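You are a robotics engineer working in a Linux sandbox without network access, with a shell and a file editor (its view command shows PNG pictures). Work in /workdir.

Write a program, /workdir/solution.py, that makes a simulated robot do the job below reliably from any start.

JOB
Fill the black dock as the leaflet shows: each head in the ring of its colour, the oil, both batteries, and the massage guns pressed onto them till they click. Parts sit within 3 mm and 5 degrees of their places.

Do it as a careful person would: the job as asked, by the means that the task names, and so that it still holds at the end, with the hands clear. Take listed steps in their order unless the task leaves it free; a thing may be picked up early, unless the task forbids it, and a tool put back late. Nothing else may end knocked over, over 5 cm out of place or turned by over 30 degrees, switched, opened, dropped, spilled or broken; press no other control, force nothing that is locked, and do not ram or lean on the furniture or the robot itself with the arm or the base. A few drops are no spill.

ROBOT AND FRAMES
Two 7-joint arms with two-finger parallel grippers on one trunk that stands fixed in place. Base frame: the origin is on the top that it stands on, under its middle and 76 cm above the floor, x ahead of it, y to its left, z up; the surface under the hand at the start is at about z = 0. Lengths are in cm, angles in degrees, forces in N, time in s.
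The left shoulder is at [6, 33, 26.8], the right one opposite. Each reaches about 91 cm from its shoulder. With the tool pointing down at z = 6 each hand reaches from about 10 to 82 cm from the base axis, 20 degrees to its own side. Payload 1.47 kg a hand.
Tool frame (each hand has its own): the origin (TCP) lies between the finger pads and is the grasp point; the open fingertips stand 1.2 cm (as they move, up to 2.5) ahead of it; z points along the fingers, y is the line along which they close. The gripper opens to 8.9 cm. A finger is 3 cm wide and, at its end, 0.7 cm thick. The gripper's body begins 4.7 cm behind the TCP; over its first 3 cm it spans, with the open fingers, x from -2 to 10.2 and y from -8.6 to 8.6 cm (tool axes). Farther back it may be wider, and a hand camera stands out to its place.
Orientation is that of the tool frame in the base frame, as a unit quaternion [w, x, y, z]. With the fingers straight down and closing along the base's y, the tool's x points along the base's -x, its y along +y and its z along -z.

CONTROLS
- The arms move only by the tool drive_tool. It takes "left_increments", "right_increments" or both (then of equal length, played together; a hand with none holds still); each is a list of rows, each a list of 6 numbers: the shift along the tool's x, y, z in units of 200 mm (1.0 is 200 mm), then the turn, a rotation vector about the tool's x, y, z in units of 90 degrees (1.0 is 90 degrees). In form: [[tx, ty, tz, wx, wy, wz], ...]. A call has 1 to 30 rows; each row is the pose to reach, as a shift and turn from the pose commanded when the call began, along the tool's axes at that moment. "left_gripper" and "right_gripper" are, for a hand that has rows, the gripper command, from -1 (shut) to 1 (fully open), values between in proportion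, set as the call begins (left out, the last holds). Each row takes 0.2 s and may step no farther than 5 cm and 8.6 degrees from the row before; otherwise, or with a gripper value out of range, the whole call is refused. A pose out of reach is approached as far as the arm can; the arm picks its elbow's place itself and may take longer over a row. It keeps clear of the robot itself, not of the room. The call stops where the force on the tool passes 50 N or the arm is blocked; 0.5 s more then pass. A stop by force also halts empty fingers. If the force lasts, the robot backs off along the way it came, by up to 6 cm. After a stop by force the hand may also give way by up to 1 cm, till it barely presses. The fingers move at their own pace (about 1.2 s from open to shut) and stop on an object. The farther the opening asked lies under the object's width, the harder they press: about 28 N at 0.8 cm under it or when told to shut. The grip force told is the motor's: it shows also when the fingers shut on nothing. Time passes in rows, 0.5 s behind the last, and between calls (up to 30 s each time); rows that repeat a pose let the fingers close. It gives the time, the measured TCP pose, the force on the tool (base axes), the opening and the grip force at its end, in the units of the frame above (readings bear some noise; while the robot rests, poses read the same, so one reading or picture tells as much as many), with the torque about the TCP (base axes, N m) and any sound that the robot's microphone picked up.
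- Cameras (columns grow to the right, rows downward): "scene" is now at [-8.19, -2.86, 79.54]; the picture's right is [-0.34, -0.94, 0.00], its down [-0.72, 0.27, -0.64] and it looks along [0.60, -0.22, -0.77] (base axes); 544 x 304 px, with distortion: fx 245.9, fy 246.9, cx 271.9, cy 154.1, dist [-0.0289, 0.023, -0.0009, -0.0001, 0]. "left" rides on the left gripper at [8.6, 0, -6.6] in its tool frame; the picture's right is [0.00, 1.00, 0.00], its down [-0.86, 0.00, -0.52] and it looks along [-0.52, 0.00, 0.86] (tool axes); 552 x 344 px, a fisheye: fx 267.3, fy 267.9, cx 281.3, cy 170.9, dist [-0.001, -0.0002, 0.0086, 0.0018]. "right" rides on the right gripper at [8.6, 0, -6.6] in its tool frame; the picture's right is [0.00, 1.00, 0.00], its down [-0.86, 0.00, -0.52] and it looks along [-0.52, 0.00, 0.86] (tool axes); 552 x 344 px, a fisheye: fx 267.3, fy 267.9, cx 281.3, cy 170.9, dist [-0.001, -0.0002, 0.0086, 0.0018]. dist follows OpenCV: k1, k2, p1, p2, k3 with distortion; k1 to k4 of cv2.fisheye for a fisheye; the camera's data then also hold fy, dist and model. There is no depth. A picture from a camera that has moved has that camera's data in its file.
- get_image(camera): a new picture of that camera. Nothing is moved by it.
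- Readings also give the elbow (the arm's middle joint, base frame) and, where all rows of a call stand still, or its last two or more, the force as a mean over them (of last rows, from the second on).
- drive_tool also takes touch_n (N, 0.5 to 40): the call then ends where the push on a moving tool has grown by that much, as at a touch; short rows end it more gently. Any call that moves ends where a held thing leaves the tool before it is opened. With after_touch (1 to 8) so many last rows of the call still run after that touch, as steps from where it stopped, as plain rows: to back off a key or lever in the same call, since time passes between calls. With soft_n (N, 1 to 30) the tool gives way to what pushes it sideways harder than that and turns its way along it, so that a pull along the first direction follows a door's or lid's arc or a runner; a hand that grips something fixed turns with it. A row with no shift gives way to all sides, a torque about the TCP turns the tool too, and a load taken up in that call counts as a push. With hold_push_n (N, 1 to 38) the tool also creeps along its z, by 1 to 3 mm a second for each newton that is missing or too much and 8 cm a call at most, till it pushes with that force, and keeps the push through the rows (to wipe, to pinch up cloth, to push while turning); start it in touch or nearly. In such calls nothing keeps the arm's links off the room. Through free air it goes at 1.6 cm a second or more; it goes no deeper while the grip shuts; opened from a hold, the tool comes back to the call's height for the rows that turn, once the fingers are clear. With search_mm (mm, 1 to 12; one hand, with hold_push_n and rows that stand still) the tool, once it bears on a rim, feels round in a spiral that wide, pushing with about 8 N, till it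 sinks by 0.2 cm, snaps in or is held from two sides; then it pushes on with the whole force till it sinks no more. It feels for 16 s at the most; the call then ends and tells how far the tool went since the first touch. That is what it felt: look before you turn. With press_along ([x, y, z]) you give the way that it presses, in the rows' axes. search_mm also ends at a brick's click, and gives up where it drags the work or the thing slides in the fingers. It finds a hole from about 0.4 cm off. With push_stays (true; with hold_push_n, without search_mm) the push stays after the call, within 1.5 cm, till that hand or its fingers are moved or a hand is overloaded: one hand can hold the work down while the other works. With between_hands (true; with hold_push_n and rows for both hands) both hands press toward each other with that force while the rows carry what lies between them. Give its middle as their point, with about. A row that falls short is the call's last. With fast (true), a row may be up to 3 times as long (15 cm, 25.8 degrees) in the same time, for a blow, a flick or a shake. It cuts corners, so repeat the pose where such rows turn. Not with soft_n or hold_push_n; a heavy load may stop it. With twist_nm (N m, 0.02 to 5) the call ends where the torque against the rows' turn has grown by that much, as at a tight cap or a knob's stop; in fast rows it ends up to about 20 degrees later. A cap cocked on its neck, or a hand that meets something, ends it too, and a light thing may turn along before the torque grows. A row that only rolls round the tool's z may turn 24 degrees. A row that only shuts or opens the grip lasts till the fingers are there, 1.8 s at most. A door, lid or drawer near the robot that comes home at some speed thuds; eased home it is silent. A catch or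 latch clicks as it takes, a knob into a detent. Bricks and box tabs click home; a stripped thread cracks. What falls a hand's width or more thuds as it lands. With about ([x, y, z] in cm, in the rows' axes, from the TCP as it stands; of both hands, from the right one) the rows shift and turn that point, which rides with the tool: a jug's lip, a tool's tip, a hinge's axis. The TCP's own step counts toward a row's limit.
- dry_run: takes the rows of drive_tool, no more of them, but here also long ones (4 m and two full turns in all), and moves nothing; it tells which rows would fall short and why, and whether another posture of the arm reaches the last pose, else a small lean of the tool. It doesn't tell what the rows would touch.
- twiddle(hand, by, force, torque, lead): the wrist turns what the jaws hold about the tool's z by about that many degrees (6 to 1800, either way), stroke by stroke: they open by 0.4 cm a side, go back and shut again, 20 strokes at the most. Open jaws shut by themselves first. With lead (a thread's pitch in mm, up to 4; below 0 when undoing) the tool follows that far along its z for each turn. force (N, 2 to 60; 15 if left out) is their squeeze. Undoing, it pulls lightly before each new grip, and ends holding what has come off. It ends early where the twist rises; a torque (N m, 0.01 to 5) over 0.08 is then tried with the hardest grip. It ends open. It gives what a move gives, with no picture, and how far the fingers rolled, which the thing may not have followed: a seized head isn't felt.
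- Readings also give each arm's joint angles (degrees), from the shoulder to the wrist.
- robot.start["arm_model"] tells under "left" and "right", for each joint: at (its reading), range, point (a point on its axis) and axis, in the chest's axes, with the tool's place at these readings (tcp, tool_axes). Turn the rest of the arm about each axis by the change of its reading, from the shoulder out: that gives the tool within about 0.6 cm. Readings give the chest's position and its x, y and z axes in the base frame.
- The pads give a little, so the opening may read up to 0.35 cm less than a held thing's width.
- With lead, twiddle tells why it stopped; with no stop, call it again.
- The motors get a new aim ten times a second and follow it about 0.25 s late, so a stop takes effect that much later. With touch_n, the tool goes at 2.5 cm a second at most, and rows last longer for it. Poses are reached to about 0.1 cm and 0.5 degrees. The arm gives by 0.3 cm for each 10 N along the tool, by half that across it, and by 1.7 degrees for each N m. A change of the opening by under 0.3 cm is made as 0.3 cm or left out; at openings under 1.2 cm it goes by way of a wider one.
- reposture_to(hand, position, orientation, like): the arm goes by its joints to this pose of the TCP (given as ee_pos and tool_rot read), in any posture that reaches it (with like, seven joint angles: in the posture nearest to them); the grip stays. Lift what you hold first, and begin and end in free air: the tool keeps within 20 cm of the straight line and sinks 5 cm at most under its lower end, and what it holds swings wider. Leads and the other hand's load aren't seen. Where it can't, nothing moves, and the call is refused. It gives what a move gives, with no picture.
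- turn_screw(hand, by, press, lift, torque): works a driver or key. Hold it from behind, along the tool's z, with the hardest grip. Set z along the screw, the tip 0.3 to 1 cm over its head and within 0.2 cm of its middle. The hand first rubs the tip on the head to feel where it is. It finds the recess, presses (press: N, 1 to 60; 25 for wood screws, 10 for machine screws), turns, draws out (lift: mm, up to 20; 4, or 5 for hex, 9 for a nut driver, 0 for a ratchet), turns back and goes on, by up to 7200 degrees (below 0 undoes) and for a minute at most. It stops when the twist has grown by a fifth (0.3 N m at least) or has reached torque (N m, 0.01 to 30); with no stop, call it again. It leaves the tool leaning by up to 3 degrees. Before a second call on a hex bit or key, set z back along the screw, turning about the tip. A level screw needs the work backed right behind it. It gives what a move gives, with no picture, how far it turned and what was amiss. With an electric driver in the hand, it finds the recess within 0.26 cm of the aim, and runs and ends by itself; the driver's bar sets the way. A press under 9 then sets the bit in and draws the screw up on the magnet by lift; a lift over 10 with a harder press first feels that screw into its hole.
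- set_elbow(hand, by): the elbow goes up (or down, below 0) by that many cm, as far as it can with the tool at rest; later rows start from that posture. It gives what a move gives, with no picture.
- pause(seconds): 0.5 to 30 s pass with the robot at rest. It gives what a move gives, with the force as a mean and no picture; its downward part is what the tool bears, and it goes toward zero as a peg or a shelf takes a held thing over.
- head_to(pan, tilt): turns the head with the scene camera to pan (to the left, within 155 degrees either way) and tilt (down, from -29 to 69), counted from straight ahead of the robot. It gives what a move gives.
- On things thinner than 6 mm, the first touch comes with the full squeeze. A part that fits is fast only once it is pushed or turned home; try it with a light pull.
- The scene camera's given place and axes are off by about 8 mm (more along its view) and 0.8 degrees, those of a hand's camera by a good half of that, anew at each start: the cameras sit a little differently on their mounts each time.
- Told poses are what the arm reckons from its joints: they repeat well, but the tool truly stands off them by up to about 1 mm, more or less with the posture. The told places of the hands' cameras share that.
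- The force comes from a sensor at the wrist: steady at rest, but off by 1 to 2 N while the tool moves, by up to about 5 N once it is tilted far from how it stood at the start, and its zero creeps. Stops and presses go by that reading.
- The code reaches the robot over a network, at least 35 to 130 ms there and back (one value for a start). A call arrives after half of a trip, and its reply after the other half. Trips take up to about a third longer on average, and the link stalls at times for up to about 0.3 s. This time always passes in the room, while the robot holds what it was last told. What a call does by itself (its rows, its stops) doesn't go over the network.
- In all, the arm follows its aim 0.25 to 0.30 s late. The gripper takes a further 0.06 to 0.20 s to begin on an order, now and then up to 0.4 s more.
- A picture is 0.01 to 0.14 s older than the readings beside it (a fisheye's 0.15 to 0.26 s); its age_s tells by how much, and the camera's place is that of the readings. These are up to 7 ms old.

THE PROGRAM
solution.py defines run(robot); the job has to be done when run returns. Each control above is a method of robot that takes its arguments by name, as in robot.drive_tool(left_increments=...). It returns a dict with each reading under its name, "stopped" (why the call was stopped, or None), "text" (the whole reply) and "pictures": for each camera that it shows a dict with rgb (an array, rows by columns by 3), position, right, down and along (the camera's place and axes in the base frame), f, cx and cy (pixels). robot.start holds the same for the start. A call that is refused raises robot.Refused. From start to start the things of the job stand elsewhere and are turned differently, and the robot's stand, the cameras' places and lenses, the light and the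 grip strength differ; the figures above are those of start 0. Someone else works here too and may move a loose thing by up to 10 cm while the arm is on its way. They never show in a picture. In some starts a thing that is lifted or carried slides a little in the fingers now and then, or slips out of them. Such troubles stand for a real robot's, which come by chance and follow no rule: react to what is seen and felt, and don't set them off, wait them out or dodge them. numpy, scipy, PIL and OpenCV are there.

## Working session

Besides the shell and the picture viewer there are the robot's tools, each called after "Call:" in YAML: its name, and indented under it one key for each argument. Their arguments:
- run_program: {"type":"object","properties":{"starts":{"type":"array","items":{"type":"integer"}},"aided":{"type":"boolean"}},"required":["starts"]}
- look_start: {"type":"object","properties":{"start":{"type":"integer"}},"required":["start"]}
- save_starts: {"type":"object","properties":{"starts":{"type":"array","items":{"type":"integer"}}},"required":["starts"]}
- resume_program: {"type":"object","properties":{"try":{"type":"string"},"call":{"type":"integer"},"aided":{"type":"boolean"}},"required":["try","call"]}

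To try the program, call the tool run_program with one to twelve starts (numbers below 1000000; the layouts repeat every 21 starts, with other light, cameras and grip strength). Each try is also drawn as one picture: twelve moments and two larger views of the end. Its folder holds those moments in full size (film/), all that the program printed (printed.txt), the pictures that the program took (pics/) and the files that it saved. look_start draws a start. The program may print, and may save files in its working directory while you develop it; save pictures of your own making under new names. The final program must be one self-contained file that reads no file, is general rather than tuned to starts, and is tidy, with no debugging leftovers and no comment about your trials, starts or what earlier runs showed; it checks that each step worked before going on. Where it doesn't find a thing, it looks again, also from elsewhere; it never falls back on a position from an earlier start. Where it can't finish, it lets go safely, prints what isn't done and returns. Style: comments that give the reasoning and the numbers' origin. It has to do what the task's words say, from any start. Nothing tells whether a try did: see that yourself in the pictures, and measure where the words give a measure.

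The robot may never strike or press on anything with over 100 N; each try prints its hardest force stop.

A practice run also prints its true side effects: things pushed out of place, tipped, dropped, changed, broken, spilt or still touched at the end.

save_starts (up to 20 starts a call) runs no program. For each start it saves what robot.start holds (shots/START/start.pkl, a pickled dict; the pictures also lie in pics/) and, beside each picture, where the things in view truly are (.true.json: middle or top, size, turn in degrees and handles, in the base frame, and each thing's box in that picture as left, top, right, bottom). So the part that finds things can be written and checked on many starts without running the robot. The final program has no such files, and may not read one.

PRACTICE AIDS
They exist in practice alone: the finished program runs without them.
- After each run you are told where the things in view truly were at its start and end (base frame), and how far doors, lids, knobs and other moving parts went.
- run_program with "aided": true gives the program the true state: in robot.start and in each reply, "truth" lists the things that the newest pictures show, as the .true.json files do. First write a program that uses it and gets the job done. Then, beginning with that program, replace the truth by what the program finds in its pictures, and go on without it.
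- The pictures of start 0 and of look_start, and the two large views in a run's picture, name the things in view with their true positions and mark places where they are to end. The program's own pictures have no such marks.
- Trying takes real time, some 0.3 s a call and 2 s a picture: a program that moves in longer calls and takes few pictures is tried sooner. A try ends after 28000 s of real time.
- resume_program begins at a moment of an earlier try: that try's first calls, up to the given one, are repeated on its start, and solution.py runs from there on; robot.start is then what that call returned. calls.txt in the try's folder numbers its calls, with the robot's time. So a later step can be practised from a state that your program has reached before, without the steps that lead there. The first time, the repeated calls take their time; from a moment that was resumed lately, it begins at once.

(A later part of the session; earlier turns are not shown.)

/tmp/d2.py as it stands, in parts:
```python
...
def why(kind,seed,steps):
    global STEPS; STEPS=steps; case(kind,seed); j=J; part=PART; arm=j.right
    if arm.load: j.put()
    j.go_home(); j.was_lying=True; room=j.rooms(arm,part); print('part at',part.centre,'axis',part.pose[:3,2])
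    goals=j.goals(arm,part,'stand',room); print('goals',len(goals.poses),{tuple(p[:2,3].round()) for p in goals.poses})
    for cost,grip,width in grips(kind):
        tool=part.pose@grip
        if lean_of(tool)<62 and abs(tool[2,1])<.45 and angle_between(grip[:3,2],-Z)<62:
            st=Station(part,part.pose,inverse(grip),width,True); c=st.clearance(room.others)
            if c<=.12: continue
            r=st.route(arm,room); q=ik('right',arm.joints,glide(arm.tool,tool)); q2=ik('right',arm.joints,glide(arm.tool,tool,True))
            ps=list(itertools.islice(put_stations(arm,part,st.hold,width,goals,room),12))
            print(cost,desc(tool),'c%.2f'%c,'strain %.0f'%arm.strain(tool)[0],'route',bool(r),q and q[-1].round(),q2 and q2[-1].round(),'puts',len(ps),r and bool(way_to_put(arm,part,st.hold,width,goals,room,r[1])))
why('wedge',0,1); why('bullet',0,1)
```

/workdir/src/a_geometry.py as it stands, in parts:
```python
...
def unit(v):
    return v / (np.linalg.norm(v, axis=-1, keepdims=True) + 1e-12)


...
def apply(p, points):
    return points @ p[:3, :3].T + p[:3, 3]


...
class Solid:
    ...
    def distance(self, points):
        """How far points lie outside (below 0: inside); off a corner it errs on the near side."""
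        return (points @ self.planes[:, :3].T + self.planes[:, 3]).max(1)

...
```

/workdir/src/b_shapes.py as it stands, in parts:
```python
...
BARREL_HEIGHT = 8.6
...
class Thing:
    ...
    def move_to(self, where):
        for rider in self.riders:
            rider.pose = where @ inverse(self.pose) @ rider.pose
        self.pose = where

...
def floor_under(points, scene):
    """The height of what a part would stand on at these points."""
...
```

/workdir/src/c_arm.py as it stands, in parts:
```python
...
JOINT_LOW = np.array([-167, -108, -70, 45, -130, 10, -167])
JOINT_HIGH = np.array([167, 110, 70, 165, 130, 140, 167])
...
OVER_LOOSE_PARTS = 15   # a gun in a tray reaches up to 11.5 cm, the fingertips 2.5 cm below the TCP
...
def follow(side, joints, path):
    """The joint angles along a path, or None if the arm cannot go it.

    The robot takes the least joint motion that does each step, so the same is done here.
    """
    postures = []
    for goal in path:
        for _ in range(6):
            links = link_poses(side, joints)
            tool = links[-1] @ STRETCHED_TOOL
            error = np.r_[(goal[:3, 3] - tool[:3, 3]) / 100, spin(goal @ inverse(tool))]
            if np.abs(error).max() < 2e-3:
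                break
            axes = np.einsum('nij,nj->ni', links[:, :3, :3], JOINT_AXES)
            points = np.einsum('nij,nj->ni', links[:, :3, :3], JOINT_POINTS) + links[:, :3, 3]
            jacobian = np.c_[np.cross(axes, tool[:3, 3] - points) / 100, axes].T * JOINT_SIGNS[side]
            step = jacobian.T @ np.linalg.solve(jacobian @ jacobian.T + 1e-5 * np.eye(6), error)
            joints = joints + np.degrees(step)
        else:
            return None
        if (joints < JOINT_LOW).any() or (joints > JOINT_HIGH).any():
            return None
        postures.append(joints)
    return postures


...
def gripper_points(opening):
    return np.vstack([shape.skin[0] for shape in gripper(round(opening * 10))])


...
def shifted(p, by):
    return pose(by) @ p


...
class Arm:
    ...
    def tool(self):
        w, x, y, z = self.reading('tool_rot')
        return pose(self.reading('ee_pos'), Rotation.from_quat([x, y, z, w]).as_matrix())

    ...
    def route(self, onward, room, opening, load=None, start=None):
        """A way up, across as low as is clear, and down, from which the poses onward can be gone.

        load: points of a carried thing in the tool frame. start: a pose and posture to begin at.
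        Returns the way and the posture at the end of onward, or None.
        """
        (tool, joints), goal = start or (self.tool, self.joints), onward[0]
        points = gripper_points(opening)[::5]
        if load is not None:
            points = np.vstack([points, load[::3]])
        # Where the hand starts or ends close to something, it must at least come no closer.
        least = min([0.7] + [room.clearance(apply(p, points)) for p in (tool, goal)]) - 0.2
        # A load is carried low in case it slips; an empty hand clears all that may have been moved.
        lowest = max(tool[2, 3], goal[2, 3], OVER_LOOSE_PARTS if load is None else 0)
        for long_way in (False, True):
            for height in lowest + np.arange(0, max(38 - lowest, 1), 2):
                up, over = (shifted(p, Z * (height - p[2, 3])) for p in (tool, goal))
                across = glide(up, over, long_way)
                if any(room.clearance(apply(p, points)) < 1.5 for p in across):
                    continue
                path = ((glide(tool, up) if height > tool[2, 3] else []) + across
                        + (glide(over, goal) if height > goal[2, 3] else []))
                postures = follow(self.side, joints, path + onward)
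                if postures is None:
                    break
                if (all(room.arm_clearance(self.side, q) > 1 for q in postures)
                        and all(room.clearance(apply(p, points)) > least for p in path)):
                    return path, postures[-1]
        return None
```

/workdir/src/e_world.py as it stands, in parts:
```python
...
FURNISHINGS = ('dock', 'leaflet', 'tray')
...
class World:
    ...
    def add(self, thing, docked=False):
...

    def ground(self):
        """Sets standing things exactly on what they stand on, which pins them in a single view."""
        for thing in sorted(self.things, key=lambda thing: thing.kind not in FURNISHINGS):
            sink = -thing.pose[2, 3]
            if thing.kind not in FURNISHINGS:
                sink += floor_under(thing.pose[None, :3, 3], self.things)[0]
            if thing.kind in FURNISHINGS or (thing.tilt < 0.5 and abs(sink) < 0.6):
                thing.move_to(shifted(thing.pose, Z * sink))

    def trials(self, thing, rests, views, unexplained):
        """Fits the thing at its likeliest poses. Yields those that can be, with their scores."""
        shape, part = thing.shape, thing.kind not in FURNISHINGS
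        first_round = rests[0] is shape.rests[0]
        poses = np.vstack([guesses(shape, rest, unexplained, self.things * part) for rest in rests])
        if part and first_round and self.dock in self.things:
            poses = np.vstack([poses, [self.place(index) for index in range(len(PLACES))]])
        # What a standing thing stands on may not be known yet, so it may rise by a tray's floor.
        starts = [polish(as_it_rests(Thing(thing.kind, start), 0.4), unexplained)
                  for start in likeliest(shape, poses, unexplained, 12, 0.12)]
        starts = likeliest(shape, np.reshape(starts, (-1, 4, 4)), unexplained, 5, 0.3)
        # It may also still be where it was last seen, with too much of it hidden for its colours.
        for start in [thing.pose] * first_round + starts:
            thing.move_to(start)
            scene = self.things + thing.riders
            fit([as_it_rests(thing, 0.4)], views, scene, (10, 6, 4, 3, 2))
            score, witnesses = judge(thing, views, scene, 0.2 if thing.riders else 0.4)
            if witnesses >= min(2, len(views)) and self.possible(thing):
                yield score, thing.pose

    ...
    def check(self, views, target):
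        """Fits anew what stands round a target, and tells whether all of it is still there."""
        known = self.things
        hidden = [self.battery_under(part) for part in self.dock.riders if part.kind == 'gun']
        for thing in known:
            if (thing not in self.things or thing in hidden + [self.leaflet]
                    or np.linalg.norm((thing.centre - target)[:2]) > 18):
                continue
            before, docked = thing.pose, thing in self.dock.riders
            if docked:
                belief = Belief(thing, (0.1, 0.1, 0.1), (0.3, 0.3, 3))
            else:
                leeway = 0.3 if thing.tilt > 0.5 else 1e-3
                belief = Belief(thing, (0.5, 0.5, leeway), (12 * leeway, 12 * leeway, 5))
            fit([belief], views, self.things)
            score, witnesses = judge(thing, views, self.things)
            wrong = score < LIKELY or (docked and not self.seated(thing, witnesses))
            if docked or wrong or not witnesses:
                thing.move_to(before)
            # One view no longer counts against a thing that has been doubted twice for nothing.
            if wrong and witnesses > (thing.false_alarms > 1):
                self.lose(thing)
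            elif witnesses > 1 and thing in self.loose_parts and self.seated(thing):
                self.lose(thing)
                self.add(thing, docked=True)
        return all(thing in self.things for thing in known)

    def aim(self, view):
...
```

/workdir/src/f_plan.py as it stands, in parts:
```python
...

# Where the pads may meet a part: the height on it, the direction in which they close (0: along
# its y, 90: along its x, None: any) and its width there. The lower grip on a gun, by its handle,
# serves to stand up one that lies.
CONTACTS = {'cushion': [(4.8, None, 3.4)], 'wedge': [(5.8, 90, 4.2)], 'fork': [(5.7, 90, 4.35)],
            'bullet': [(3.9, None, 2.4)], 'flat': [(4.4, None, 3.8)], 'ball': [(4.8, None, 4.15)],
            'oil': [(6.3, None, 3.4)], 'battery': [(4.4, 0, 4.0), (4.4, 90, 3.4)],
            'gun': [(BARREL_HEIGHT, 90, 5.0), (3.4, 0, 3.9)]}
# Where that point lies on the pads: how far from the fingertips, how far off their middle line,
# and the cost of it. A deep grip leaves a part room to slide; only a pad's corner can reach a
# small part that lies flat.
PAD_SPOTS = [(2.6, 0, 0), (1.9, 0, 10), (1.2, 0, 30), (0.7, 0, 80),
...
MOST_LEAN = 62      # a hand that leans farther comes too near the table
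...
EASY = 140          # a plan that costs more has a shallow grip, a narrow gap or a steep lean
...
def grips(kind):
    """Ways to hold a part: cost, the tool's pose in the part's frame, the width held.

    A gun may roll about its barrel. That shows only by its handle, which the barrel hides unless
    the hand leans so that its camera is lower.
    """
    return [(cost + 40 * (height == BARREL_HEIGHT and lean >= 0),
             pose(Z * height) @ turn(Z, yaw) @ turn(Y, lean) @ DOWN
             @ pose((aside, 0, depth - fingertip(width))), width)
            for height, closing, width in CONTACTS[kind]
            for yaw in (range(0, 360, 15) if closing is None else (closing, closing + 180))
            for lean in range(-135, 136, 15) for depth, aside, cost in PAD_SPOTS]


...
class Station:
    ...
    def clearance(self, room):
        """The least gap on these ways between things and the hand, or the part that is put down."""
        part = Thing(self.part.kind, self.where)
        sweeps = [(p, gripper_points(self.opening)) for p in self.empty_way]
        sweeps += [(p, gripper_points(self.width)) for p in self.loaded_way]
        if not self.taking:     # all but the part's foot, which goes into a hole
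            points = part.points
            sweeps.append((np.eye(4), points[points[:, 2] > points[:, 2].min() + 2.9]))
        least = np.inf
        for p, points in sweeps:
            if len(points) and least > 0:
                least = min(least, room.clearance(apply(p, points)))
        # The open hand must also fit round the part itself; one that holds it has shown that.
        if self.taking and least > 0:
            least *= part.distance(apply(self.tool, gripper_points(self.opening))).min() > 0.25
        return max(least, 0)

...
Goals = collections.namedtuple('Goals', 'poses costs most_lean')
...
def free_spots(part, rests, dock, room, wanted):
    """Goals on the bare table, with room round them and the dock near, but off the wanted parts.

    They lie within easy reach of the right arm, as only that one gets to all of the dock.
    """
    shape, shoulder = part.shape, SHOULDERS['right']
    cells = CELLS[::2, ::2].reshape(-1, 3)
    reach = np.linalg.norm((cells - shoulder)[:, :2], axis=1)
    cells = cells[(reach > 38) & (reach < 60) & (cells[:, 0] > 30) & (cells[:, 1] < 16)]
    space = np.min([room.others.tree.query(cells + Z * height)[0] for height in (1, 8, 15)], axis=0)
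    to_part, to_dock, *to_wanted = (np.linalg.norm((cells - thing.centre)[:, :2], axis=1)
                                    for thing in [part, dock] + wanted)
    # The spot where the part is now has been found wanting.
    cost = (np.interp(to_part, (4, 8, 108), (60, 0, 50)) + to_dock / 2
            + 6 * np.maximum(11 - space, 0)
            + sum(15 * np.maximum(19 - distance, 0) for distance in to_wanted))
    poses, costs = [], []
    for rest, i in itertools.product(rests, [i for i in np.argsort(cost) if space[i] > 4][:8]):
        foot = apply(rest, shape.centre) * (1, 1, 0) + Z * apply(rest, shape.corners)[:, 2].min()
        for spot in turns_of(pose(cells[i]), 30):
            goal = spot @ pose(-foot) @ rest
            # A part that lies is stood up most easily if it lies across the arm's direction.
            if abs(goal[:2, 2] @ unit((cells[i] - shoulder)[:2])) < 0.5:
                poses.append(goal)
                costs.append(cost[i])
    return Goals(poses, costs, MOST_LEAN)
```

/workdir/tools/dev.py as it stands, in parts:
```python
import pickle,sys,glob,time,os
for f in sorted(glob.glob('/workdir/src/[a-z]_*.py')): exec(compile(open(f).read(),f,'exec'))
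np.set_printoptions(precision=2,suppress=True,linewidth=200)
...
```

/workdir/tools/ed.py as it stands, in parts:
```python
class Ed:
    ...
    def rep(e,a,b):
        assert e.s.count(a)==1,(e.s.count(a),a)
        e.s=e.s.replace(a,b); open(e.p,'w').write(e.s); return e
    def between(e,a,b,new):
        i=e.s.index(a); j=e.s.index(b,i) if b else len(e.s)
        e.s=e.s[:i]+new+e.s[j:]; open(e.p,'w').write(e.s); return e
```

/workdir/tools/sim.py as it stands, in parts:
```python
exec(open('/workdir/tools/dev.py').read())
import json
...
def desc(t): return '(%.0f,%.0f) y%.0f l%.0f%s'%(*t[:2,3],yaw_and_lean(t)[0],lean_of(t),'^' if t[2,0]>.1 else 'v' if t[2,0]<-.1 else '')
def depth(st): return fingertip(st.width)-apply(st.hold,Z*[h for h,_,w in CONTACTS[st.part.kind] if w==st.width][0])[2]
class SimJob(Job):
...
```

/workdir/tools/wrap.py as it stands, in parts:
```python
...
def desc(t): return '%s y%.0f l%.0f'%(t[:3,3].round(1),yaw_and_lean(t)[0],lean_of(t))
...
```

```bash
cd /workdir && python - <<'E'
s=open('/tmp/d2.py').read()
s=s.replace("            if c<=.12: continue\n","""            if c<=.12:
                P=np.vstack([apply(p,gripper_points(st.opening)) for p in st.empty_way]); print(cost,desc(tool),'floor %.2f'%P[:,2].min(),'own %.2f'%part.distance(apply(tool,gripper_points(st.opening))).min(),[(t.kind,round(t.distance(P).min(),2)) for t in room.others.things if t.distance(P).min()<.5],'clutter %.1f'%cKDTree(j.world.clutter).query(P)[0].min()) if cost>=170 else 0; continue
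""").replace("why('wedge',0,1); why('bullet',0,1)","why('wedge',0,1); why('wedge',3,3); why('ball',1,1)")
open('/tmp/d4.py','w').write(s)
E
OMP_NUM_THREADS=1 python /tmp/d4.py | sed -e 's/np.float64//g' | cut -c1-200
```

```text
FAIL wedge seed 0 lay 18 at (57,-24) floor 2.8 tilt 88 0 0s 
FAIL wedge seed 0 lay 18 at (57,-24) floor 2.8 tilt 88 1 6s we:?
part at [46.   -0.    1.13] axis [ 0.87 -0.5   0.03]
goals 96 {((46.0), (8.0)), ((46.0), (-48.0)), ((42.0), (12.0)), ((50.0), (-72.0)), ((46.0), (-68.0)), ((42.0), (8.0)), ((46.0), (-52.0)), ((46.0), (-40.0))}
170 (50,-2) y150 l58v floor -4.92 own 0.63 [('dock', (-1.4)), ('tray', (-0.22))] clutter 35.7
170 (49,-2) y150 l58v floor -3.22 own 0.67 [('dock', (-1.35)), ('gun', (-0.05)), ('tray', (-0.19))] clutter 35.1
170 (50,-2) y150 l43v floor -1.14 own 0.63 [('dock', (-0.54)), ('gun', (-0.44)), ('tray', (-0.21))] clutter 35.7
170 (49,-2) y150 l43v floor 0.22 own 0.67 [('dock', (0.3)), ('gun', (-0.54)), ('tray', (-0.09))] clutter 34.6
170 (50,-2) y150 l28v floor -0.16 own 0.66 [('gun', (-0.63)), ('tray', (-0.19))] clutter 35.7
170 (48,-1) y150 l28v floor 0.78 own 0.67 [('gun', (-0.54))] clutter 34.3
170 (48,-1) y-30 l28^ floor 0.77 own 0.69 [('gun', (-0.54))] clutter 29.5
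170 (50,-2) y-30 l28^ floor -0.17 own 0.63 [('gun', (-0.67)), ('tray', (-0.21))] clutter 31.3
170 (49,-2) y-30 l43^ floor 0.67 own 0.68 [('gun', (-0.53))] clutter 33.2
170 (50,-2) y-30 l43^ floor -0.69 own 0.63 [('gun', (-0.49)), ('tray', (-0.22))] clutter 34.7
170 (49,-2) y-30 l58^ floor 0.61 own 0.65 [('gun', (-0.09)), ('tray', (0.44))] clutter 35.1
170 (50,-2) y-30 l58^ floor -1.08 own 0.63 [('dock', (-0.55)), ('tray', (-0.21))] clutter 35.7
FAIL wedge seed 3 lay 17 at (67,-60) floor 0.0 tilt 88 3 24s bu:sta gu:sta ba:?
part at [ 66.92 -59.68   1.13] axis [0.41 0.91 0.03]
goals 96 {((58.0), (-60.0)), ((54.0), (-52.0)), ((50.0), (-52.0)), ((58.0), (-56.0)), ((62.0), (-52.0)), ((54.0), (-56.0)), ((54.0), (-60.0)), ((50.0), (-56.0))}
170 (69,-55) y-114 l58v floor -4.92 own 0.63 [] clutter 25.3
170 (68,-56) y-114 l58v floor -3.22 own 0.67 [] clutter 24.8
170 (69,-55) y-114 l43v floor -1.14 own 0.63 [] clutter 24.8
170 (68,-57) y-114 l43v c0.22 strain inf route False [ -8.  66.  -0.  53. -41.  79. -59.] [  7.  69. -31.  55. -13.  72. 291.] puts 12 None
120 (68,-57) y-114 l28v c0.19 strain 41 route False [-13.  58.   1.  64. -31.  67. -64.] [  5.  62. -30.  65.  -1.  63. 282.] puts 0 None
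170 (69,-56) y-114 l28v floor -0.16 own 0.66 [] clutter 24.2
170 (68,-57) y-114 l28v c0.59 strain 41 route False [-13.  58.   1.  64. -31.  68. -64.] [  4.  61. -30.  65.  -1.  63. 282.] puts 0 None
120 (68,-57) y66 l28^ c0.19 strain 52 route False [ -5.  59. -14.  65. -18.  64. 110.] [ -21.   59.   15.   63.  -43.   71. -240.] puts 0 None
170 (68,-57) y66 l28^ c0.59 strain 52 route False [ -5.  58. -14.  65. -18.  65. 110.] [ -21.   59.   15.   63.  -43.   72. -240.] puts 0 None
170 (69,-56) y66 l28^ floor -0.17 own 0.63 [] clutter 24.2
120 (68,-57) y66 l43^ c0.13 strain inf route False [ -1.  67. -14.  54. -29.  75. 117.] [ -13.   67.   12.   53.  -52.   83. -236.] puts 12 None
170 (68,-57) y66 l43^ c0.52 strain inf route False [ -1.  66. -14.  54. -29.  75. 117.] [ -13.   67.   12.   53.  -52.   83. -236.] puts 12 None
170 (69,-55) y66 l43^ floor -0.69 own 0.63 [] clutter 24.8
120 (68,-56) y66 l58^ c0.15 strain inf route False [  1.  81. -16.  34. -37.  90. 119.] [  -5.   82.    7.   32.  -60.   95. -238.] puts 12 None
170 (68,-56) y66 l58^ c0.50 strain inf route False [  1.  81. -16.  34. -37.  90. 118.] [  -5.   82.    7.   31.  -59.   96. -238.] puts 12 None
170 (69,-55) y66 l58^ floor -1.08 own 0.63 [] clutter 25.3
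FAIL ball seed 1 lay 9 at (55,-33) floor 0.0 tilt 72 1 7s oi:?
part at [ 54.9  -32.56   1.67] axis [-0.84  0.44  0.31]
goals 96 {((50.0), (-44.0)), ((46.0), (-44.0)), ((46.0), (-48.0)), ((62.0), (-36.0)), ((46.0), (-36.0)), ((46.0), (-52.0)), ((50.0), (-40.0)), ((46.0), (-40.0))}
170 (54,-32) y152 l12^ floor 1.78 own 0.72 [('dock', (-0.58))] clutter 14.2
170 (53,-31) y152 l12^ floor 1.36 own 0.72 [('dock', (-1.3))] clutter 13.6
170 (54,-32) y152 l27^ floor 1.65 own 0.72 [('dock', (-0.66))] clutter 13.1
170 (52,-31) y152 l27^ floor 0.74 own 0.72 [('dock', (-1.25))] clutter 12.5
170 (53,-32) y152 l42^ floor 1.55 own 0.72 [('dock', (-0.82))] clutter 12.1
170 (52,-31) y152 l42^ floor 0.21 own 0.72 [('dock', (-1.4))] clutter 11.7
170 (53,-31) y152 l57^ floor 1.48 own 0.73 [('dock', (-0.83))] clutter 11.5
170 (52,-31) y152 l57^ floor -0.19 own 0.72 [('dock', (-1.4))] clutter 11.3
170 (55,-32) y159 l18^ floor 0.93 own 0.71 [('dock', (-1.08)), ('flat', (0.23))] clutter 16.8
170 (53,-31) y159 l18^ floor 0.55 own 0.71 [('dock', (-1.38))] clutter 15.7
170 (54,-31) y160 l30^ floor 0.80 own 0.72 [('dock', (-1.11))] clutter 15.8
170 (52,-31) y160 l30^ floor -0.06 own 0.72 [('dock', (-1.34)), ('fork', (0.48))] clutter 14.8
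170 (53,-31) y163 l43^ floor 0.70 own 0.72 [('dock', (-1.3)), ('fork', (0.19))] clutter 14.3
170 (52,-31) y163 l43^ floor -0.58 own 0.72 [('dock', (-1.39)), ('fork', (0.09))] clutter 13.4
170 (53,-31) y165 l58^ floor 0.63 own 0.72 [('dock', (-1.39)), ('fork', (0.1))] clutter 12.7
170 (52,-31) y165 l58^ floor -0.98 own 0.72 [('dock', (-1.4))] clutter 12.1
170 (52,-31) y-40 l58v floor -3.81 own 0.73 [('dock', (-1.37)), ('leaflet', (-0.83))] clutter 10.6
170 (53,-32) y-40 l58v floor -2.19 own 0.72 [('dock', (-0.24)), ('leaflet', (-0.0))] clutter 10.3
170 (52,-31) y-38 l43v floor -0.56 own 0.73 [('dock', (-1.26))] clutter 10.3
170 (53,-32) y-38 l43v floor 0.73 own 0.72 [('dock', (-0.29))] clutter 10.3
170 (52,-31) y-36 l30v floor -0.07 own 0.73 [('dock', (-1.13))] clutter 10.3
170 (54,-32) y-36 l30v floor 0.80 own 0.72 [('dock', (-0.26))] clutter 10.5
170 (52,-32) y-34 l18v floor 0.51 own 0.73 [('dock', (-0.68))] clutter 10.6
170 (54,-33) y-34 l18v floor 0.89 own 0.72 [('dock', (-0.16))] clutter 11.1
170 (52,-31) y-28 l57v floor -3.81 own 0.73 [('dock', (-1.4)), ('leaflet', (-0.94))] clutter 11.3
170 (53,-31) y-28 l57v floor -2.13 own 0.72 [('dock', (-0.85)), ('leaflet', (0.1))] clutter 11.5
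170 (52,-31) y-28 l42v floor -0.02 own 0.72 [('dock', (-1.4))] clutter 11.7
170 (53,-32) y-28 l42v floor 1.32 own 0.72 [('dock', (-0.72))] clutter 12.1
170 (52,-31) y-28 l27v floor 0.74 own 0.72 [('dock', (-1.38))] clutter 12.5
170 (54,-32) y-28 l27v floor 1.65 own 0.72 [('dock', (-0.73))] clutter 13.1
170 (53,-31) y-28 l12v floor 1.33 own 0.72 [('dock', (-1.23))] clutter 13.6
170 (54,-32) y-28 l12v floor 1.75 own 0.72 [('dock', (-0.58))] clutter 14.2
170 (52,-31) y-15 l58v floor -3.79 own 0.73 [('dock', (-1.4)), ('leaflet', (-0.87))] clutter 12.1
170 (53,-31) y-15 l58v floor -2.18 own 0.72 [('dock', (-1.3)), ('fork', (0.11)), ('leaflet', (0.01))] clutter 12.7
170 (52,-31) y-17 l43v floor -0.56 own 0.73 [('dock', (-1.39)), ('fork', (0.11))] clutter 13.4
170 (53,-31) y-17 l43v floor 0.73 own 0.72 [('dock', (-1.31)), ('fork', (0.2))] clutter 14.3
170 (52,-31) y-20 l30v floor -0.07 own 0.73 [('dock', (-1.39)), ('fork', (0.47))] clutter 14.8
170 (54,-31) y-20 l30v floor 0.80 own 0.72 [('dock', (-1.05))] clutter 15.8
170 (53,-31) y-21 l18v floor 0.51 own 0.73 [('dock', (-1.39))] clutter 15.8
170 (55,-32) y-21 l18v floor 0.89 own 0.72 [('dock', (-1.02)), ('flat', (0.22))] clutter 16.8
170 (54,-33) y146 l18^ floor 0.93 own 0.71 [('dock', (-0.11))] clutter 11.1
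170 (52,-32) y146 l18^ floor 0.55 own 0.71 [('dock', (-0.67))] clutter 10.6
170 (54,-32) y144 l30^ floor 0.80 own 0.72 [('dock', (-0.24))] clutter 10.5
170 (52,-31) y144 l30^ floor -0.06 own 0.72 [('dock', (-1.1))] clutter 10.3
170 (53,-32) y142 l43^ floor 0.70 own 0.72 [('dock', (-0.34))] clutter 10.3
170 (52,-31) y142 l43^ floor -0.58 own 0.72 [('dock', (-1.32))] clutter 10.3
170 (53,-32) y140 l58^ floor 0.63 own 0.72 [('dock', (-0.33))] clutter 10.3
170 (52,-31) y140 l58^ floor -0.98 own 0.72 [('dock', (-1.4))] clutter 10.6
```

```bash
cd /workdir && rm -rf /tmp/src_026 && cp -r src /tmp/src_026 && python - <<'E'
exec(open('/workdir/tools/ed.py').read())
c=Ed('c_arm.py')
c.rep("""    postures = []
    for goal in path:
""","""    postures = []
    low, high = np.minimum(JOINT_LOW, joints - 1), np.maximum(JOINT_HIGH, joints + 1)
    for goal in path:
""")
c.rep("if (joints < JOINT_LOW).any() or (joints > JOINT_HIGH).any():","if (joints < low).any() or (joints > high).any():")
c.rep("""    The robot takes the least joint motion that does each step, so the same is done here.
""","""    The robot takes the least joint motion that does each step, so the same is done here. A joint
    that begins outside its bounds may stay there, but not go farther.
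""")
c.rep("""        lowest = max(tool[2, 3], goal[2, 3], OVER_LOOSE_PARTS if load is None else 0)
""","""        lowest = max(goal[2, 3], OVER_LOOSE_PARTS if load is None else 0)
""")
c.rep("up, over = (shifted(p, Z * (height - p[2, 3])) for p in (tool, goal))","up, over = (shifted(p, Z * max(height - p[2, 3], 0)) for p in (tool, goal))")
w=Ed('e_world.py')
w.between("    def ground(self):","    def trials(",'''    def ground(self):
        """Sets things exactly on what they rest on, which pins them in a single view."""
        for thing in sorted(self.things, key=lambda thing: thing.kind not in FURNISHINGS):
            corners, part = apply(thing.pose, thing.shape.corners), thing.kind not in FURNISHINGS
            rise = (floor_under(corners, self.things * part) - corners[:, 2]).max()
            if not part or abs(rise) < 0.6:
                thing.move_to(shifted(thing.pose, Z * rise))

''')
w.rep("""                self.add(thing, docked=True)
        return all(""","""                self.add(thing, docked=True)
        self.ground()
        return all(""")
p=Ed('f_plan.py')
p.between("# Where the pads may meet a part","# Where that point lies",'''# Where the pads may meet a part: the height on it, the direction in which they close (0: along
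# its y, 90: along its x, None: any) and its width there. The lower grip on a gun, by its handle,
# serves to stand up one that lies; that by the stem, to turn a head that stands on its crown.
STEM = (1.2, None, 1.4)
CONTACTS = {'cushion': [(4.8, None, 3.4), STEM], 'flat': [(4.4, None, 3.8), STEM],
            'wedge': [(5.8, 90, 4.2)], 'fork': [(5.7, 90, 4.35)], 'bullet': [(3.9, None, 2.4)],
            'ball': [(4.8, None, 4.15)], 'oil': [(6.3, None, 3.4)],
            'battery': [(4.4, 0, 4.0), (4.4, 90, 3.4)],
            'gun': [(BARREL_HEIGHT, 90, 5.0), (3.4, 0, 3.9)]}
''')
p.rep("    return [(cost + 40 * (height == BARREL_HEIGHT and lean >= 0),\n","    return [(cost + 40 * (height == BARREL_HEIGHT and lean >= 0) + EASY * (height == STEM[0]),\n")
p.rep("""        least = np.inf
        for p, points in sweeps:
            if len(points) and least > 0:
                least = min(least, room.clearance(apply(p, points)))
""","""        least = np.inf
        for p, points in sweeps:
            if len(points) and least > 0:   # coming down by feel, the hand may all but touch ground
                least = min(least, room.clearance(apply(p, points) + 0.1 * Z))
""")
p.between("            # A part that lies is stood up most easily","    return Goals(poses, costs, MOST_LEAN)",'''            # To stand up a part that lies, the hand leans toward its top. The arm does that best
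            # across its own direction, and it needs room there.
            top = goal[:3, 2] * (1, 1, 0)
            hand = cells[i] + np.outer((6, 10, 14), top + Z)
            if abs(top @ unit(cells[i] - shoulder * (1, 1, 0))) < 0.27:
                poses.append(goal)
                costs.append(cost[i] + 30 * max(7 - room.others.tree.query(hand)[0].min(), 0))
''')
E
awk 'length>100' src/*.py; sed -i 's/for h,_,w in CONTACTS\[st.part.kind\] if w==st.width/for h,_,w in CONTACTS[st.part.kind] if w==st.width/' tools/sim.py
export OMP_NUM_THREADS=1; (timeout 570 python tools/t_lying.py fork,wedge,bullet,battery 6 > /tmp/l1.txt 2>&1 &) ; timeout 570 python tools/t_lying.py cushion,flat,ball,oil,gun 6 > /tmp/l2.txt 2>&1; cat /tmp/l1.txt /tmp/l2.txt
```

```text
OK   fork seed 0 lay 18 at (62,-14) floor 2.8 tilt 95 2 7s fo:lay fo:DOC
OK   fork seed 1 lay 9 at (58,-13) floor 2.8 tilt 95 1 2s fo:DOC
OK   fork seed 2 lay 18 at (59,-16) floor 2.8 tilt 95 1 2s fo:DOC
OK   fork seed 3 lay 17 at (48,-1) floor 0.0 tilt 95 3 5s fo:lay fo:sta fo:DOC
OK   fork seed 4 lay 15 at (59,-26) floor 2.8 tilt 95 3 4s fo:lay fo:sta fo:DOC
OK   fork seed 5 lay 12 at (59,-7) floor 0.4 tilt 95 5 25s ba:sta gu:sta fo:lay fo:sta fo:DOC
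OK   wedge seed 0 lay 18 at (57,-24) floor 2.8 tilt 88 2 3s we:lay we:DOC
OK   wedge seed 1 lay 9 at (65,-25) floor 2.8 tilt 88 1 7s we:DOC
OK   wedge seed 2 lay 18 at (54,-22) floor 2.8 tilt 88 1 1s we:DOC
OK   wedge seed 3 lay 17 at (67,-60) floor 0.0 tilt 88 2 4s we:sta we:DOC
OK   wedge seed 4 lay 15 at (64,-37) floor 0.0 tilt 88 4 6s oi:sta bu:sta we:lay we:DOC
OK   wedge seed 5 lay 12 at (62,-30) floor 2.8 tilt 88 3 7s we:lay we:sta we:DOC
OK   bullet seed 0 lay 18 at (63,-28) floor 2.8 tilt 90 2 8s bu:lay bu:DOC
OK   bullet seed 1 lay 9 at (69,-36) floor 0.0 tilt 90 2 19s bu:sta bu:DOC
OK   bullet seed 2 lay 18 at (51,-28) floor 2.8 tilt 90 2 19s bu:sta bu:DOC
OK   bullet seed 3 lay 17 at (69,-46) floor 0.0 tilt 90 3 21s bu:lay bu:sta bu:DOC
OK   bullet seed 4 lay 15 at (68,-16) floor 0.0 tilt 90 3 20s bu:lay bu:sta bu:DOC
OK   bullet seed 5 lay 12 at (67,-22) floor 2.8 tilt 90 2 16s bu:sta bu:DOC
OK   battery seed 0 lay 18 at (57,13) floor 0.4 tilt 90 3 7s gu:sta ba:lay ba:DOC
OK   battery seed 1 lay 9 at (50,19) floor 0.0 tilt 90 2 4s ba:lay ba:DOC
OK   battery seed 2 lay 18 at (62,-53) floor 0.4 tilt 90 2 3s ba:lay ba:DOC
OK   battery seed 3 lay 17 at (48,-41) floor 0.0 tilt 90 3 8s ba:lay ba:sta ba:DOC
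OK   battery seed 4 lay 15 at (53,-37) floor 0.0 tilt 90 3 4s gu:sta ba:lay ba:DOC
OK   battery seed 5 lay 12 at (58,-3) floor 0.4 tilt 90 3 12s gu:sta ba:sta ba:DOC
OK   cushion seed 0 lay 18 at (61,-47) floor 0.4 tilt 180 3 34s gu:sta cu:lay cu:DOC
OK   cushion seed 1 lay 9 at (69,-36) floor 0.0 tilt 90 3 20s bu:sta cu:lay cu:DOC
OK   cushion seed 2 lay 18 at (66,-53) floor 0.4 tilt 180 3 20s cu:lay cu:lay cu:DOC
OK   cushion seed 3 lay 17 at (60,-31) floor 2.8 tilt 180 2 21s cu:lay cu:DOC
OK   cushion seed 4 lay 15 at (70,-26) floor 0.0 tilt 180 2 14s cu:lay cu:DOC
OK   cushion seed 5 lay 12 at (62,-22) floor 2.8 tilt 180 2 20s cu:lay cu:DOC
OK   flat seed 0 lay 18 at (67,4) floor 0.4 tilt 180 2 37s fl:lay fl:DOC
OK   flat seed 1 lay 9 at (62,-32) floor 0.0 tilt 180 3 23s oi:sta fl:lay fl:DOC
OK   flat seed 2 lay 18 at (57,-1) floor 0.4 tilt 90 3 26s gu:sta fl:lay fl:DOC
OK   flat seed 3 lay 17 at (61,26) floor 0.0 tilt 180 2 10s fl:lay fl:DOC
OK   flat seed 4 lay 15 at (68,-8) floor 0.0 tilt 180 2 12s fl:lay fl:DOC
OK   flat seed 5 lay 12 at (71,19) floor 0.0 tilt 180 2 9s fl:lay fl:DOC
OK   ball seed 0 lay 18 at (60,-2) floor 0.4 tilt 72 2 8s gu:sta ba:DOC
FAIL ball seed 1 lay 9 at (55,-33) floor 0.0 tilt 72 4 20s oi:sta ! ! !
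OK   ball seed 2 lay 18 at (44,-5) floor 0.0 tilt 72 2 4s ba:lay ba:DOC
OK   ball seed 3 lay 17 at (65,-2) floor 0.4 tilt 72 2 10s gu:sta ba:DOC
FAIL ball seed 4 lay 15 at (69,-29) floor 0.0 tilt 72 3 10s ! ! !
OK   ball seed 5 lay 12 at (60,-2) floor 0.4 tilt 72 3 7s gu:sta ba:lay ba:DOC
OK   oil seed 0 lay 18 at (44,-39) floor 0.0 tilt 90 1 4s oi:DOC
OK   oil seed 1 lay 9 at (64,-16) floor 2.8 tilt 90 1 5s oi:DOC
OK   oil seed 2 lay 18 at (48,-37) floor 0.0 tilt 90 1 4s oi:DOC
OK   oil seed 3 lay 17 at (59,-45) floor 0.0 tilt 90 3 8s gu:sta oi:lay oi:DOC
OK   oil seed 4 lay 15 at (62,-40) floor 0.0 tilt 90 2 4s oi:lay oi:DOC
OK   oil seed 5 lay 12 at (50,-41) floor 0.0 tilt 90 1 12s oi:DOC
OK   gun seed 0 lay 18 at (42,-0) floor 0.0 tilt 90 1 2s gu:DOC
OK   gun seed 1 lay 9 at (50,10) floor 0.0 tilt 90 2 4s gu:sta gu:DOC
OK   gun seed 2 lay 18 at (49,-37) floor 0.0 tilt 90 1 1s gu:DOC
OK   gun seed 3 lay 17 at (61,-52) floor 0.0 tilt 90 1 1s gu:DOC
OK   gun seed 4 lay 15 at (53,-37) floor 0.0 tilt 90 2 5s gu:sta gu:DOC
OK   gun seed 5 lay 12 at (61,12) floor 0.4 tilt 90 2 7s gu:sta gu:DOC
```

```bash
cd /workdir && export OMP_NUM_THREADS=1; (timeout 570 python tools/sim.py 0 1 2 3 4 5 6 7 8 9 10 > /tmp/l1.txt 2>&1 &) ; timeout 570 python tools/sim.py 11 12 13 14 15 16 17 18 19 20 > /tmp/l2.txt 2>&1; sleep 15; cat /tmp/l1.txt /tmp/l2.txt | cut -c1-170
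```

```text
0 31s undone []
    cus1.9 wed2.6 gun1.9 for1.9 bul1.2 fla1.2 bal1.9 oil2.6 bat1.2 bat1.2 gun2.6 gun2.6
    gun d1.9 r (53,3) y-86 l15v c0.9 -> stand(42,-8) y-150 l15v c1.6 q[ 2.  1. 66.]
1 22s undone []
    cus1.9 wed2.6 for1.9 bul1.2 fla1.2 bal1.9 oil2.6 bat1.2 bat1.2 gun2.6 gun2.6
    flat d1.2 r (63,18) y-145 l30^ c1.2 -> DOCK(60,-22) y156 l30^ c0.7 q[-16. -47.  19.]
2 30s undone []
    cus1.9 wed2.6 for1.9 bul1.2 fla1.2 bal1.9 oil2.6 bat1.2 bat1.2 gun0.7 gun2.6
    flat d1.2 r (64,16) y-148 l30^ c1.3 -> DOCK(66,-21) y161 l30^ c0.7 q[-17. -34.  17.]
    ball d1.9 r (65,0) y-178 l0 c0.5 -> DOCK(66,-28) y-169 l0 c1.0 q[ 1. -1. 54.]
    gun d0.7 l (55,2) y5 l16^ c0.3 -> DOCK(54,-11) y-94 l75v c0.4 q[22. 88. 55.]
3 31s undone []
    cus1.9 wed2.6 gun2.6 for2.6 for1.9 bul1.2 fla1.2 bal1.9 oil2.6 bat1.2 bat2.6 bat0.7 gun2.6 gun2.6
    gun d2.6 r (57,7) y-88 l0 c1.2 -> stand(46,-32) y180 l0 c1.6 q[-11.  -1.  44.]
    fork d2.6 l (64,5) y118 l0 c1.6 -> stand(46,-20) y120 l0 c1.3 q[ 19. -16.  64.]
    flat d1.2 r (65,14) y-148 l30^ c1.2 -> DOCK(69,-22) y166 l30^ c0.7 q[ -6. -36.  17.]
    battery d2.6 r (57,17) y-88 l15^ c1.5 -> stand(46,-20) y-120 l15^ c1.6 q[ 4. 26. 24.]
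4 56s undone []
    cus1.9 wed2.6 for1.9 bul1.2 fla1.2 bal1.9 oil2.6 bat1.2 bat1.2 gun2.6 gun2.6
    fork d1.9 l (64,9) y-158 l0 c0.4 -> DOCK(48,-20) y89 l0 c1.0 q[ 35. -29.  70.]
    flat d1.2 l (67,16) y90 l30^ c1.3 -> DOCK(55,-25) y119 l30^ c0.7 q[-1. 16. 24.]
    battery d1.2 r (58,18) y-90 l15^ c0.4 -> DOCK(48,-12) y179 l15^ c1.0 q[ -8. -16.  24.]
5 25s undone []
    cus1.9 wed2.6 for2.6 for1.9 bul1.2 fla0.7 bal1.9 oil2.6 bat1.2 bat1.2 gun2.6 gun2.6
    fork d2.6 l (66,2) y170 l0 c0.1 -> stand(42,12) y120 l0 c1.6 q[29. -2. 39.]
6 33s undone []
    cus1.9 wed2.6 for1.9 bul1.2 fla1.2 bal1.9 oil2.6 bat1.2 bat1.2 gun0.8 gun2.6
    flat d1.2 r (63,17) y-142 l30^ c1.3 -> DOCK(63,-20) y150 l30^ c0.7 q[-19. -38.  24.]
    gun d0.8 r (54,5) y-30 l32^ c0.2 -> DOCK(50,-11) y-90 l60v c0.6 q[-21. -28.  97.]
7 38s undone []
    cus1.9 wed2.6 for1.2 for1.9 bul1.2 fla1.2 bal1.9 oil2.6 bat1.2 bat1.2 gun2.6 gun2.6
    fork d1.2 l (67,10) y99 l0 c0.5 -> stand(50,-0) y150 l0 c1.4 q[13. -7. 50.]
    flat d1.2 l (67,16) y90 l30^ c1.3 -> DOCK(63,-19) y150 l30^ c0.7 q[-16.   8.  26.]
    battery d1.2 r (58,18) y-90 l15^ c0.4 -> DOCK(50,-27) y-90 l15^ c1.0 q[ 0. 22. 43.]
11 25s undone []
    cus1.9 wed2.6 for1.9 bul1.2 fla0.8 bal1.9 oil2.6 bat1.2 bat1.2 gun2.6 gun2.6
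    battery d1.2 r (57,16) y-88 l15^ c0.4 -> DOCK(49,-26) y178 l15^ c1.0 q[ 4. -9. 20.]
12 20s undone []
    cus1.9 wed2.6 for1.9 bul1.2 fla1.2 bal1.9 oil2.6 bat1.2 bat1.2 gun2.6 gun2.6
    battery d1.2 r (57,14) y-92 l15^ c0.4 -> DOCK(54,-33) y-97 l15^ c1.0 q[10. 19. 44.]
13 23s undone []
    cus1.9 wed2.6 for1.9 bul1.2 fla1.2 bal1.9 oil2.6 bat1.2 bat1.2 gun1.2 gun1.2 gun2.6
    gun d1.2 l (50,-1) y154 l2 c0.2 -> lay(36,13) y150 l0 c1.4 q[28.  4. 34.]
    gun d1.2 r (36,12) y-30 l30^ c0.8 -> DOCK(51,-17) y-94 l60v c0.6 q[-17. -32.  95.]
14 25s undone []
    cus1.9 wed2.6 for1.9 bul1.2 fla1.2 bal1.9 oil2.6 bat1.2 bat1.2 gun0.5 gun1.2 gun2.6
    gun d0.5 r (59,4) y-120 l4 c0.1 -> lay(44,-6) y120 l0 c1.6 q[ 9. -3. 40.]
    gun d1.2 r (43,-5) y-60 l30v c0.8 -> DOCK(52,-12) y86 l60^ c0.6 q[-15. -30. 102.]
15 30s undone []
    cus1.9 wed2.6 gun1.9 for1.9 bul1.2 fla1.2 bal1.9 oil2.6 bat1.2 bat2.6 bat1.2 gun2.6 gun2.6
    gun d1.9 r (57,10) y-94 l0 c1.1 -> stand(46,-44) y150 l0 c1.6 q[-21.  -1.  45.]
    flat d1.2 r (66,16) y-154 l30^ c1.3 -> DOCK(61,-20) y153 l30^ c0.7 q[-43. -17.  17.]
    battery d2.6 r (58,20) y-94 l30^ c1.3 -> stand(46,8) y-90 l30^ c1.5 q[40. 19. 18.]
16 33s undone []
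    cus1.9 wed2.6 for1.9 bul1.2 fla1.2 bal1.9 oil2.6 bat1.2 bat2.6 bat1.2 gun0.7 gun2.6
    flat d1.2 r (66,17) y-149 l30^ c1.2 -> DOCK(69,-19) y155 l30^ c0.7 q[-21. -25.  23.]
    battery d2.6 r (58,21) y-93 l30^ c1.3 -> stand(46,0) y-90 l30^ c1.5 q[36. 39. 23.]
    gun d0.7 l (55,7) y-20 l17^ c0.2 -> DOCK(55,-12) y-85 l75v c0.1 q[24. 99. 47.]
17 24s undone []
    cus1.9 wed2.6 for1.9 bul1.2 fla1.2 bal1.9 oil2.6 bat1.2 bat1.2 gun2.6 gun2.6
    battery d1.2 r (58,14) y-89 l15^ c0.4 -> DOCK(54,-34) y95 l15^ c1.0 q[-10. -19.  44.]
18 26s undone []
    cus1.9 wed2.6 for1.9 bul1.2 fla1.2 bal1.9 oil2.6 bat1.2 bat1.2 gun2.6 gun2.6
    flat d1.2 l (65,16) y92 l30^ c1.4 -> DOCK(57,-27) y115 l30^ c0.7 q[-0. 16. 31.]
    battery d1.2 r (57,17) y-88 l15^ c0.4 -> DOCK(51,-14) y175 l15^ c1.0 q[-11. -14.  25.]
19 27s undone []
    cus1.9 wed2.6 gun2.6 for1.9 bul1.2 fla1.2 bal1.9 oil2.6 bat1.2 bat1.2 gun2.6 gun2.6
    gun d2.6 r (57,3) y-92 l15v c1.3 -> stand(42,12) y-120 l15v c1.6 q[ 8. -7. 79.]
20 41s undone []
    cus1.9 wed2.6 for1.2 bul1.2 fla1.2 bal1.9 oil2.6 bat1.2 bat2.6 bat1.2 gun2.6 gun2.6
    flat d1.2 l (66,17) y180 l15^ c1.5 -> DOCK(53,-22) y144 l15^ c1.0 q[ 21. -26.  48.]
    battery d2.6 l (58,19) y-90 l0 c1.3 -> stand(46,4) y150 l0 c1.6 q[ 32. -15.  43.]
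```

```bash
cd /workdir && export OMP_NUM_THREADS=1; mkdir -p /tmp/old && sed 's#/workdir/src/#/tmp/src_026/#' tools/dev.py > /tmp/old/dev.py && sed 's#/workdir/tools/dev.py#/tmp/old/dev.py#' tools/sim.py > /tmp/old/sim.py; (timeout 570 python /tmp/old/sim.py 1 2 3 4 5 6 7 > /tmp/l1.txt 2>&1 &) ; timeout 570 python /tmp/old/sim.py 11 13 14 15 16 18 20 > /tmp/l2.txt 2>&1; sleep 25; cat /tmp/l1.txt /tmp/l2.txt | cut -c1-170
```

```text
1 115s undone []
    gun2.6 cus1.9 wed2.6 for1.9 bul1.2 fla1.2 bal1.9 oil2.6 bat1.2 bat1.2 gun2.6 gun2.6
    gun d2.6 r (58,-52) y92 l15v c1.6 -> stand(46,-44) y150 l15v c1.6 q[ 1.  4. 63.]
    flat d1.2 r (63,18) y-145 l30^ c1.2 -> DOCK(60,-22) y156 l30^ c0.6 q[-15. -47.  19.]
2 41s undone []
    cus1.9 wed2.6 for1.9 bul1.2 fla1.2 bal1.9 oil2.6 bat1.2 bat1.2 gun1.2 gun0.8 gun2.6
    flat d1.2 r (64,16) y-148 l30^ c1.2 -> DOCK(66,-21) y161 l30^ c0.6 q[-16. -34.  17.]
    ball d1.9 r (65,0) y-178 l0 c0.5 -> DOCK(66,-28) y-169 l0 c0.9 q[ 1. -1. 54.]
    gun d1.2 r (54,2) y-176 l14^ c0.3 -> lay(45,-42) y-120 l15^ c0.9 q[-10.  27.  34.]
    gun d0.8 r (46,-42) y60 l45^ c1.4 -> DOCK(54,-11) y-94 l45v c0.6 q[ 44. -54. 108.]
3 40s undone []
    cus1.2 wed2.6 gun2.6 for2.6 for1.9 bul1.2 fla1.2 bal1.9 oil2.6 bat1.2 bat1.2 gun2.6 gun2.6
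    gun d2.6 r (57,7) y92 l15v c1.4 -> stand(45,-28) y180 l15v c1.6 q[31. -2. 63.]
    fork d2.6 l (64,5) y118 l15^ c1.3 -> stand(46,-20) y120 l15^ c1.6 q[11. -8. 36.]
    flat d1.2 r (65,14) y-148 l30^ c1.1 -> DOCK(69,-22) y166 l30^ c0.6 q[ -7. -35.  16.]
4 50s undone []
    cus0.8 wed2.6 gun2.6 for1.9 bul1.2 fla1.2 bal1.9 oil2.6 bat1.2 bat1.2 gun2.6 gun2.6
    gun d2.6 r (58,8) y90 l15v c1.2 -> stand(46,-0) y-150 l15v c1.6 q[ 44. -20.  74.]
    flat d1.2 r (66,15) y-150 l30^ c1.2 -> DOCK(55,-25) y119 l30^ c0.6 q[-21. -39.  42.]
    gun d2.6 r (45,-0) y-150 l30v c1.0 -> DOCK(63,-12) y89 l30v c1.4 q[-8. 39. 59.]
5 46s undone []
    cus1.2 wed2.6 gun2.6 for1.9 bul1.2 fla0.7 bal1.9 oil2.6 bat1.2 bat1.2 gun2.6 gun2.6
    gun d2.6 r (57,-1) y175 l0 c1.6 -> stand(38,12) y-90 l0 c1.3 q[ 45. -25.  55.]
    fork d1.9 r (66,2) y170 l15^ c0.2 -> DOCK(60,-34) y175 l15^ c0.9 q[-8.  2. 25.]
6 52s undone []
    cus1.2 wed2.6 for1.9 bul1.2 fla1.2 bal1.9 oil2.6 bat1.2 bat1.2 gun0.7 gun1.2 gun2.6
    flat d1.2 r (63,17) y-142 l30^ c1.2 -> DOCK(63,-20) y150 l30^ c0.6 q[-19. -38.  24.]
    gun d0.7 r (54,5) y150 l2 c0.4 -> lay(44,1) y150 l0 c1.6 q[11. -5. 43.]
    gun d1.2 r (44,0) y-30 l30^ c0.7 -> DOCK(50,-12) y-90 l60v c0.6 q[-10. -34.  99.]
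7 68s undone []
    cus1.2 wed2.6 gun2.6 for0.8 bul1.2 fla1.2 bal1.9 oil2.6 bat1.2 bat1.2 gun2.6 gun2.6
    gun d2.6 r (58,8) y90 l15v c1.6 -> stand(50,4) y-150 l15v c1.6 q[ 41. -23.  81.]
    fork d0.8 l (67,12) y-81 l45v c1.2 -> DOCK(56,-27) y-0 l45v c0.9 q[ -2. -51.  48.]
    flat d1.2 r (66,15) y-150 l30^ c1.2 -> DOCK(63,-19) y165 l30^ c0.6 q[-14. -41.  15.]
2.6
    flat d1.2 l (66,16) y94 l30^ c1.3 -> DOCK(56,-28) y132 l30^ c0.7 q[-9. 10. 29.]
    battery d1.2 r (57,16) y-86 l15^ c0.4 -> DOCK(46,-18) y-168 l15^ c1.0 q[-5. -8. 20.]
9 56s undone []
    cus1.9 wed2.6 gun2.6 for1.9 bul1.2 fla1.2 bal1.9 oil2.6 bat1.2 bat1.2 gun2.6 gun2.6
    gun d2.6 r (58,8) y-90 l0 c1.1 -> stand(46,-40) y180 l0 c1.6 q[-16.  -1.  44.]
    flat d1.2 r (66,15) y-150 l30^ c1.3 -> DOCK(59,-26) y115 l30^ c0.7 q[-14. -36.  45.]
10 57s undone []
    cus1.9 wed2.6 for1.9 bul1.2 fla0.7 bal1.9 oil2.6 bat1.2 bat1.2 gun2.6 gun2.6
    flat d0.7 l (65,17) y172 l15^ c1.4 -> DOCK(54,-25) y132 l15^ c1.0 q[ 21. -23.  53.]
    battery d1.2 r (57,18) y-83 l15^ c0.4 -> DOCK(47,-12) y177 l15^ c1.0 q[ -8. -18.  25.]
11 153s undone []
    cus1.2 wed2.6 for1.9 bul1.2 fla1.2 bal1.9 oil2.6 bat1.2 bat1.2 gun2.6 gun2.6
    cushion d1.2 r (66,-49) y-152 l15^ c0.5 -> DOCK(49,-18) y-167 l15^ c0.9 q[17. -5. 21.]
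    flat d1.2 l (65,14) y-178 l15^ c1.4 -> DOCK(57,-13) y133 l15^ c0.9 q[ 27. -25.  41.]
    battery d1.2 r (57,16) y-88 l15^ c0.3 -> DOCK(49,-26) y178 l15^ c0.9 q[-11. -10.  20.]
13 32s undone []
    cus1.9 wed2.6 for1.9 bul1.2 fla1.2 bal1.9 oil2.6 bat1.2 bat1.2 gun0.7 gun2.6
    gun d0.7 r (51,-1) y154 l17v c0.2 -> DOCK(51,-16) y86 l75^ c0.6 q[ -6. -43. 111.]
14 32s undone []
    cus1.9 wed2.6 for1.9 bul1.2 fla1.2 bal1.9 oil2.6 bat1.2 bat1.2 gun0.5 gun1.2 gun2.6
    gun d0.5 r (59,4) y-119 l12^ c0.1 -> lay(40,14) y-60 l15^ c1.6 q[ 45. -16.  42.]
    gun d1.2 r (41,13) y-60 l30^ c0.7 -> DOCK(52,-12) y-94 l60v c0.6 q[-13. -31. 102.]
15 42s undone []
    cus1.9 wed2.6 gun1.9 for1.9 bul1.2 fla1.2 bal1.9 oil2.6 bat1.2 bat2.6 bat1.2 gun2.6 gun2.6
    gun d1.9 r (57,10) y86 l15v c1.4 -> stand(46,-44) y180 l15v c1.6 q[19. -6. 64.]
    flat d1.2 r (66,16) y-154 l30^ c1.2 -> DOCK(61,-20) y153 l30^ c0.6 q[-36. -27.  18.]
    battery d2.6 r (58,20) y-94 l30^ c1.2 -> stand(46,8) y-90 l30^ c1.4 q[40. 19. 18.]
16 39s undone []
    cus1.9 wed2.6 for1.9 bul1.2 fla1.2 bal1.9 oil2.6 bat1.2 bat2.6 bat1.2 gun0.7 gun1.2 gun2.6
    flat d1.2 r (66,17) y-149 l30^ c1.2 -> DOCK(69,-19) y155 l30^ c0.6 q[-21. -25.  23.]
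    battery d2.6 l (57,21) y177 l0 c0.9 -> stand(46,4) y150 l0 c1.6 q[ 23. -10.  42.]
    gun d0.7 r (54,7) y160 l13^ c0.4 -> lay(44,-3) y150 l15^ c1.4 q[  7. -27.  37.]
    gun d1.2 r (44,-4) y-30 l30^ c0.7 -> DOCK(55,-12) y-85 l60v c0.6 q[ -2. -43. 100.]
18 59s undone []
    cus1.9 wed2.6 for1.9 bul1.2 fla1.2 bal1.9 oil2.6 bat1.2 bat1.2 gun2.6 gun2.6
    flat d1.2 l (65,16) y92 l30^ c1.3 -> DOCK(57,-27) y115 l30^ c0.6 q[-1. 17. 31.]
    battery d1.2 r (57,17) y-88 l15^ c0.3 -> DOCK(51,-14) y175 l15^ c0.9 q[-11. -14.  25.]
20 54s undone []
    cus1.2 wed2.6 for1.2 bul1.2 fla1.2 bal1.9 oil2.6 bat1.2 bat2.6 bat1.2 gun2.6 gun2.6
    flat d1.2 l (66,17) y180 l15^ c1.4 -> DOCK(53,-22) y144 l15^ c0.9 q[ 22. -27.  48.]
    battery d2.6 l (58,19) y-90 l0 c1.2 -> stand(46,4) y150 l0 c1.6 q[ 33. -16.  43.]
```

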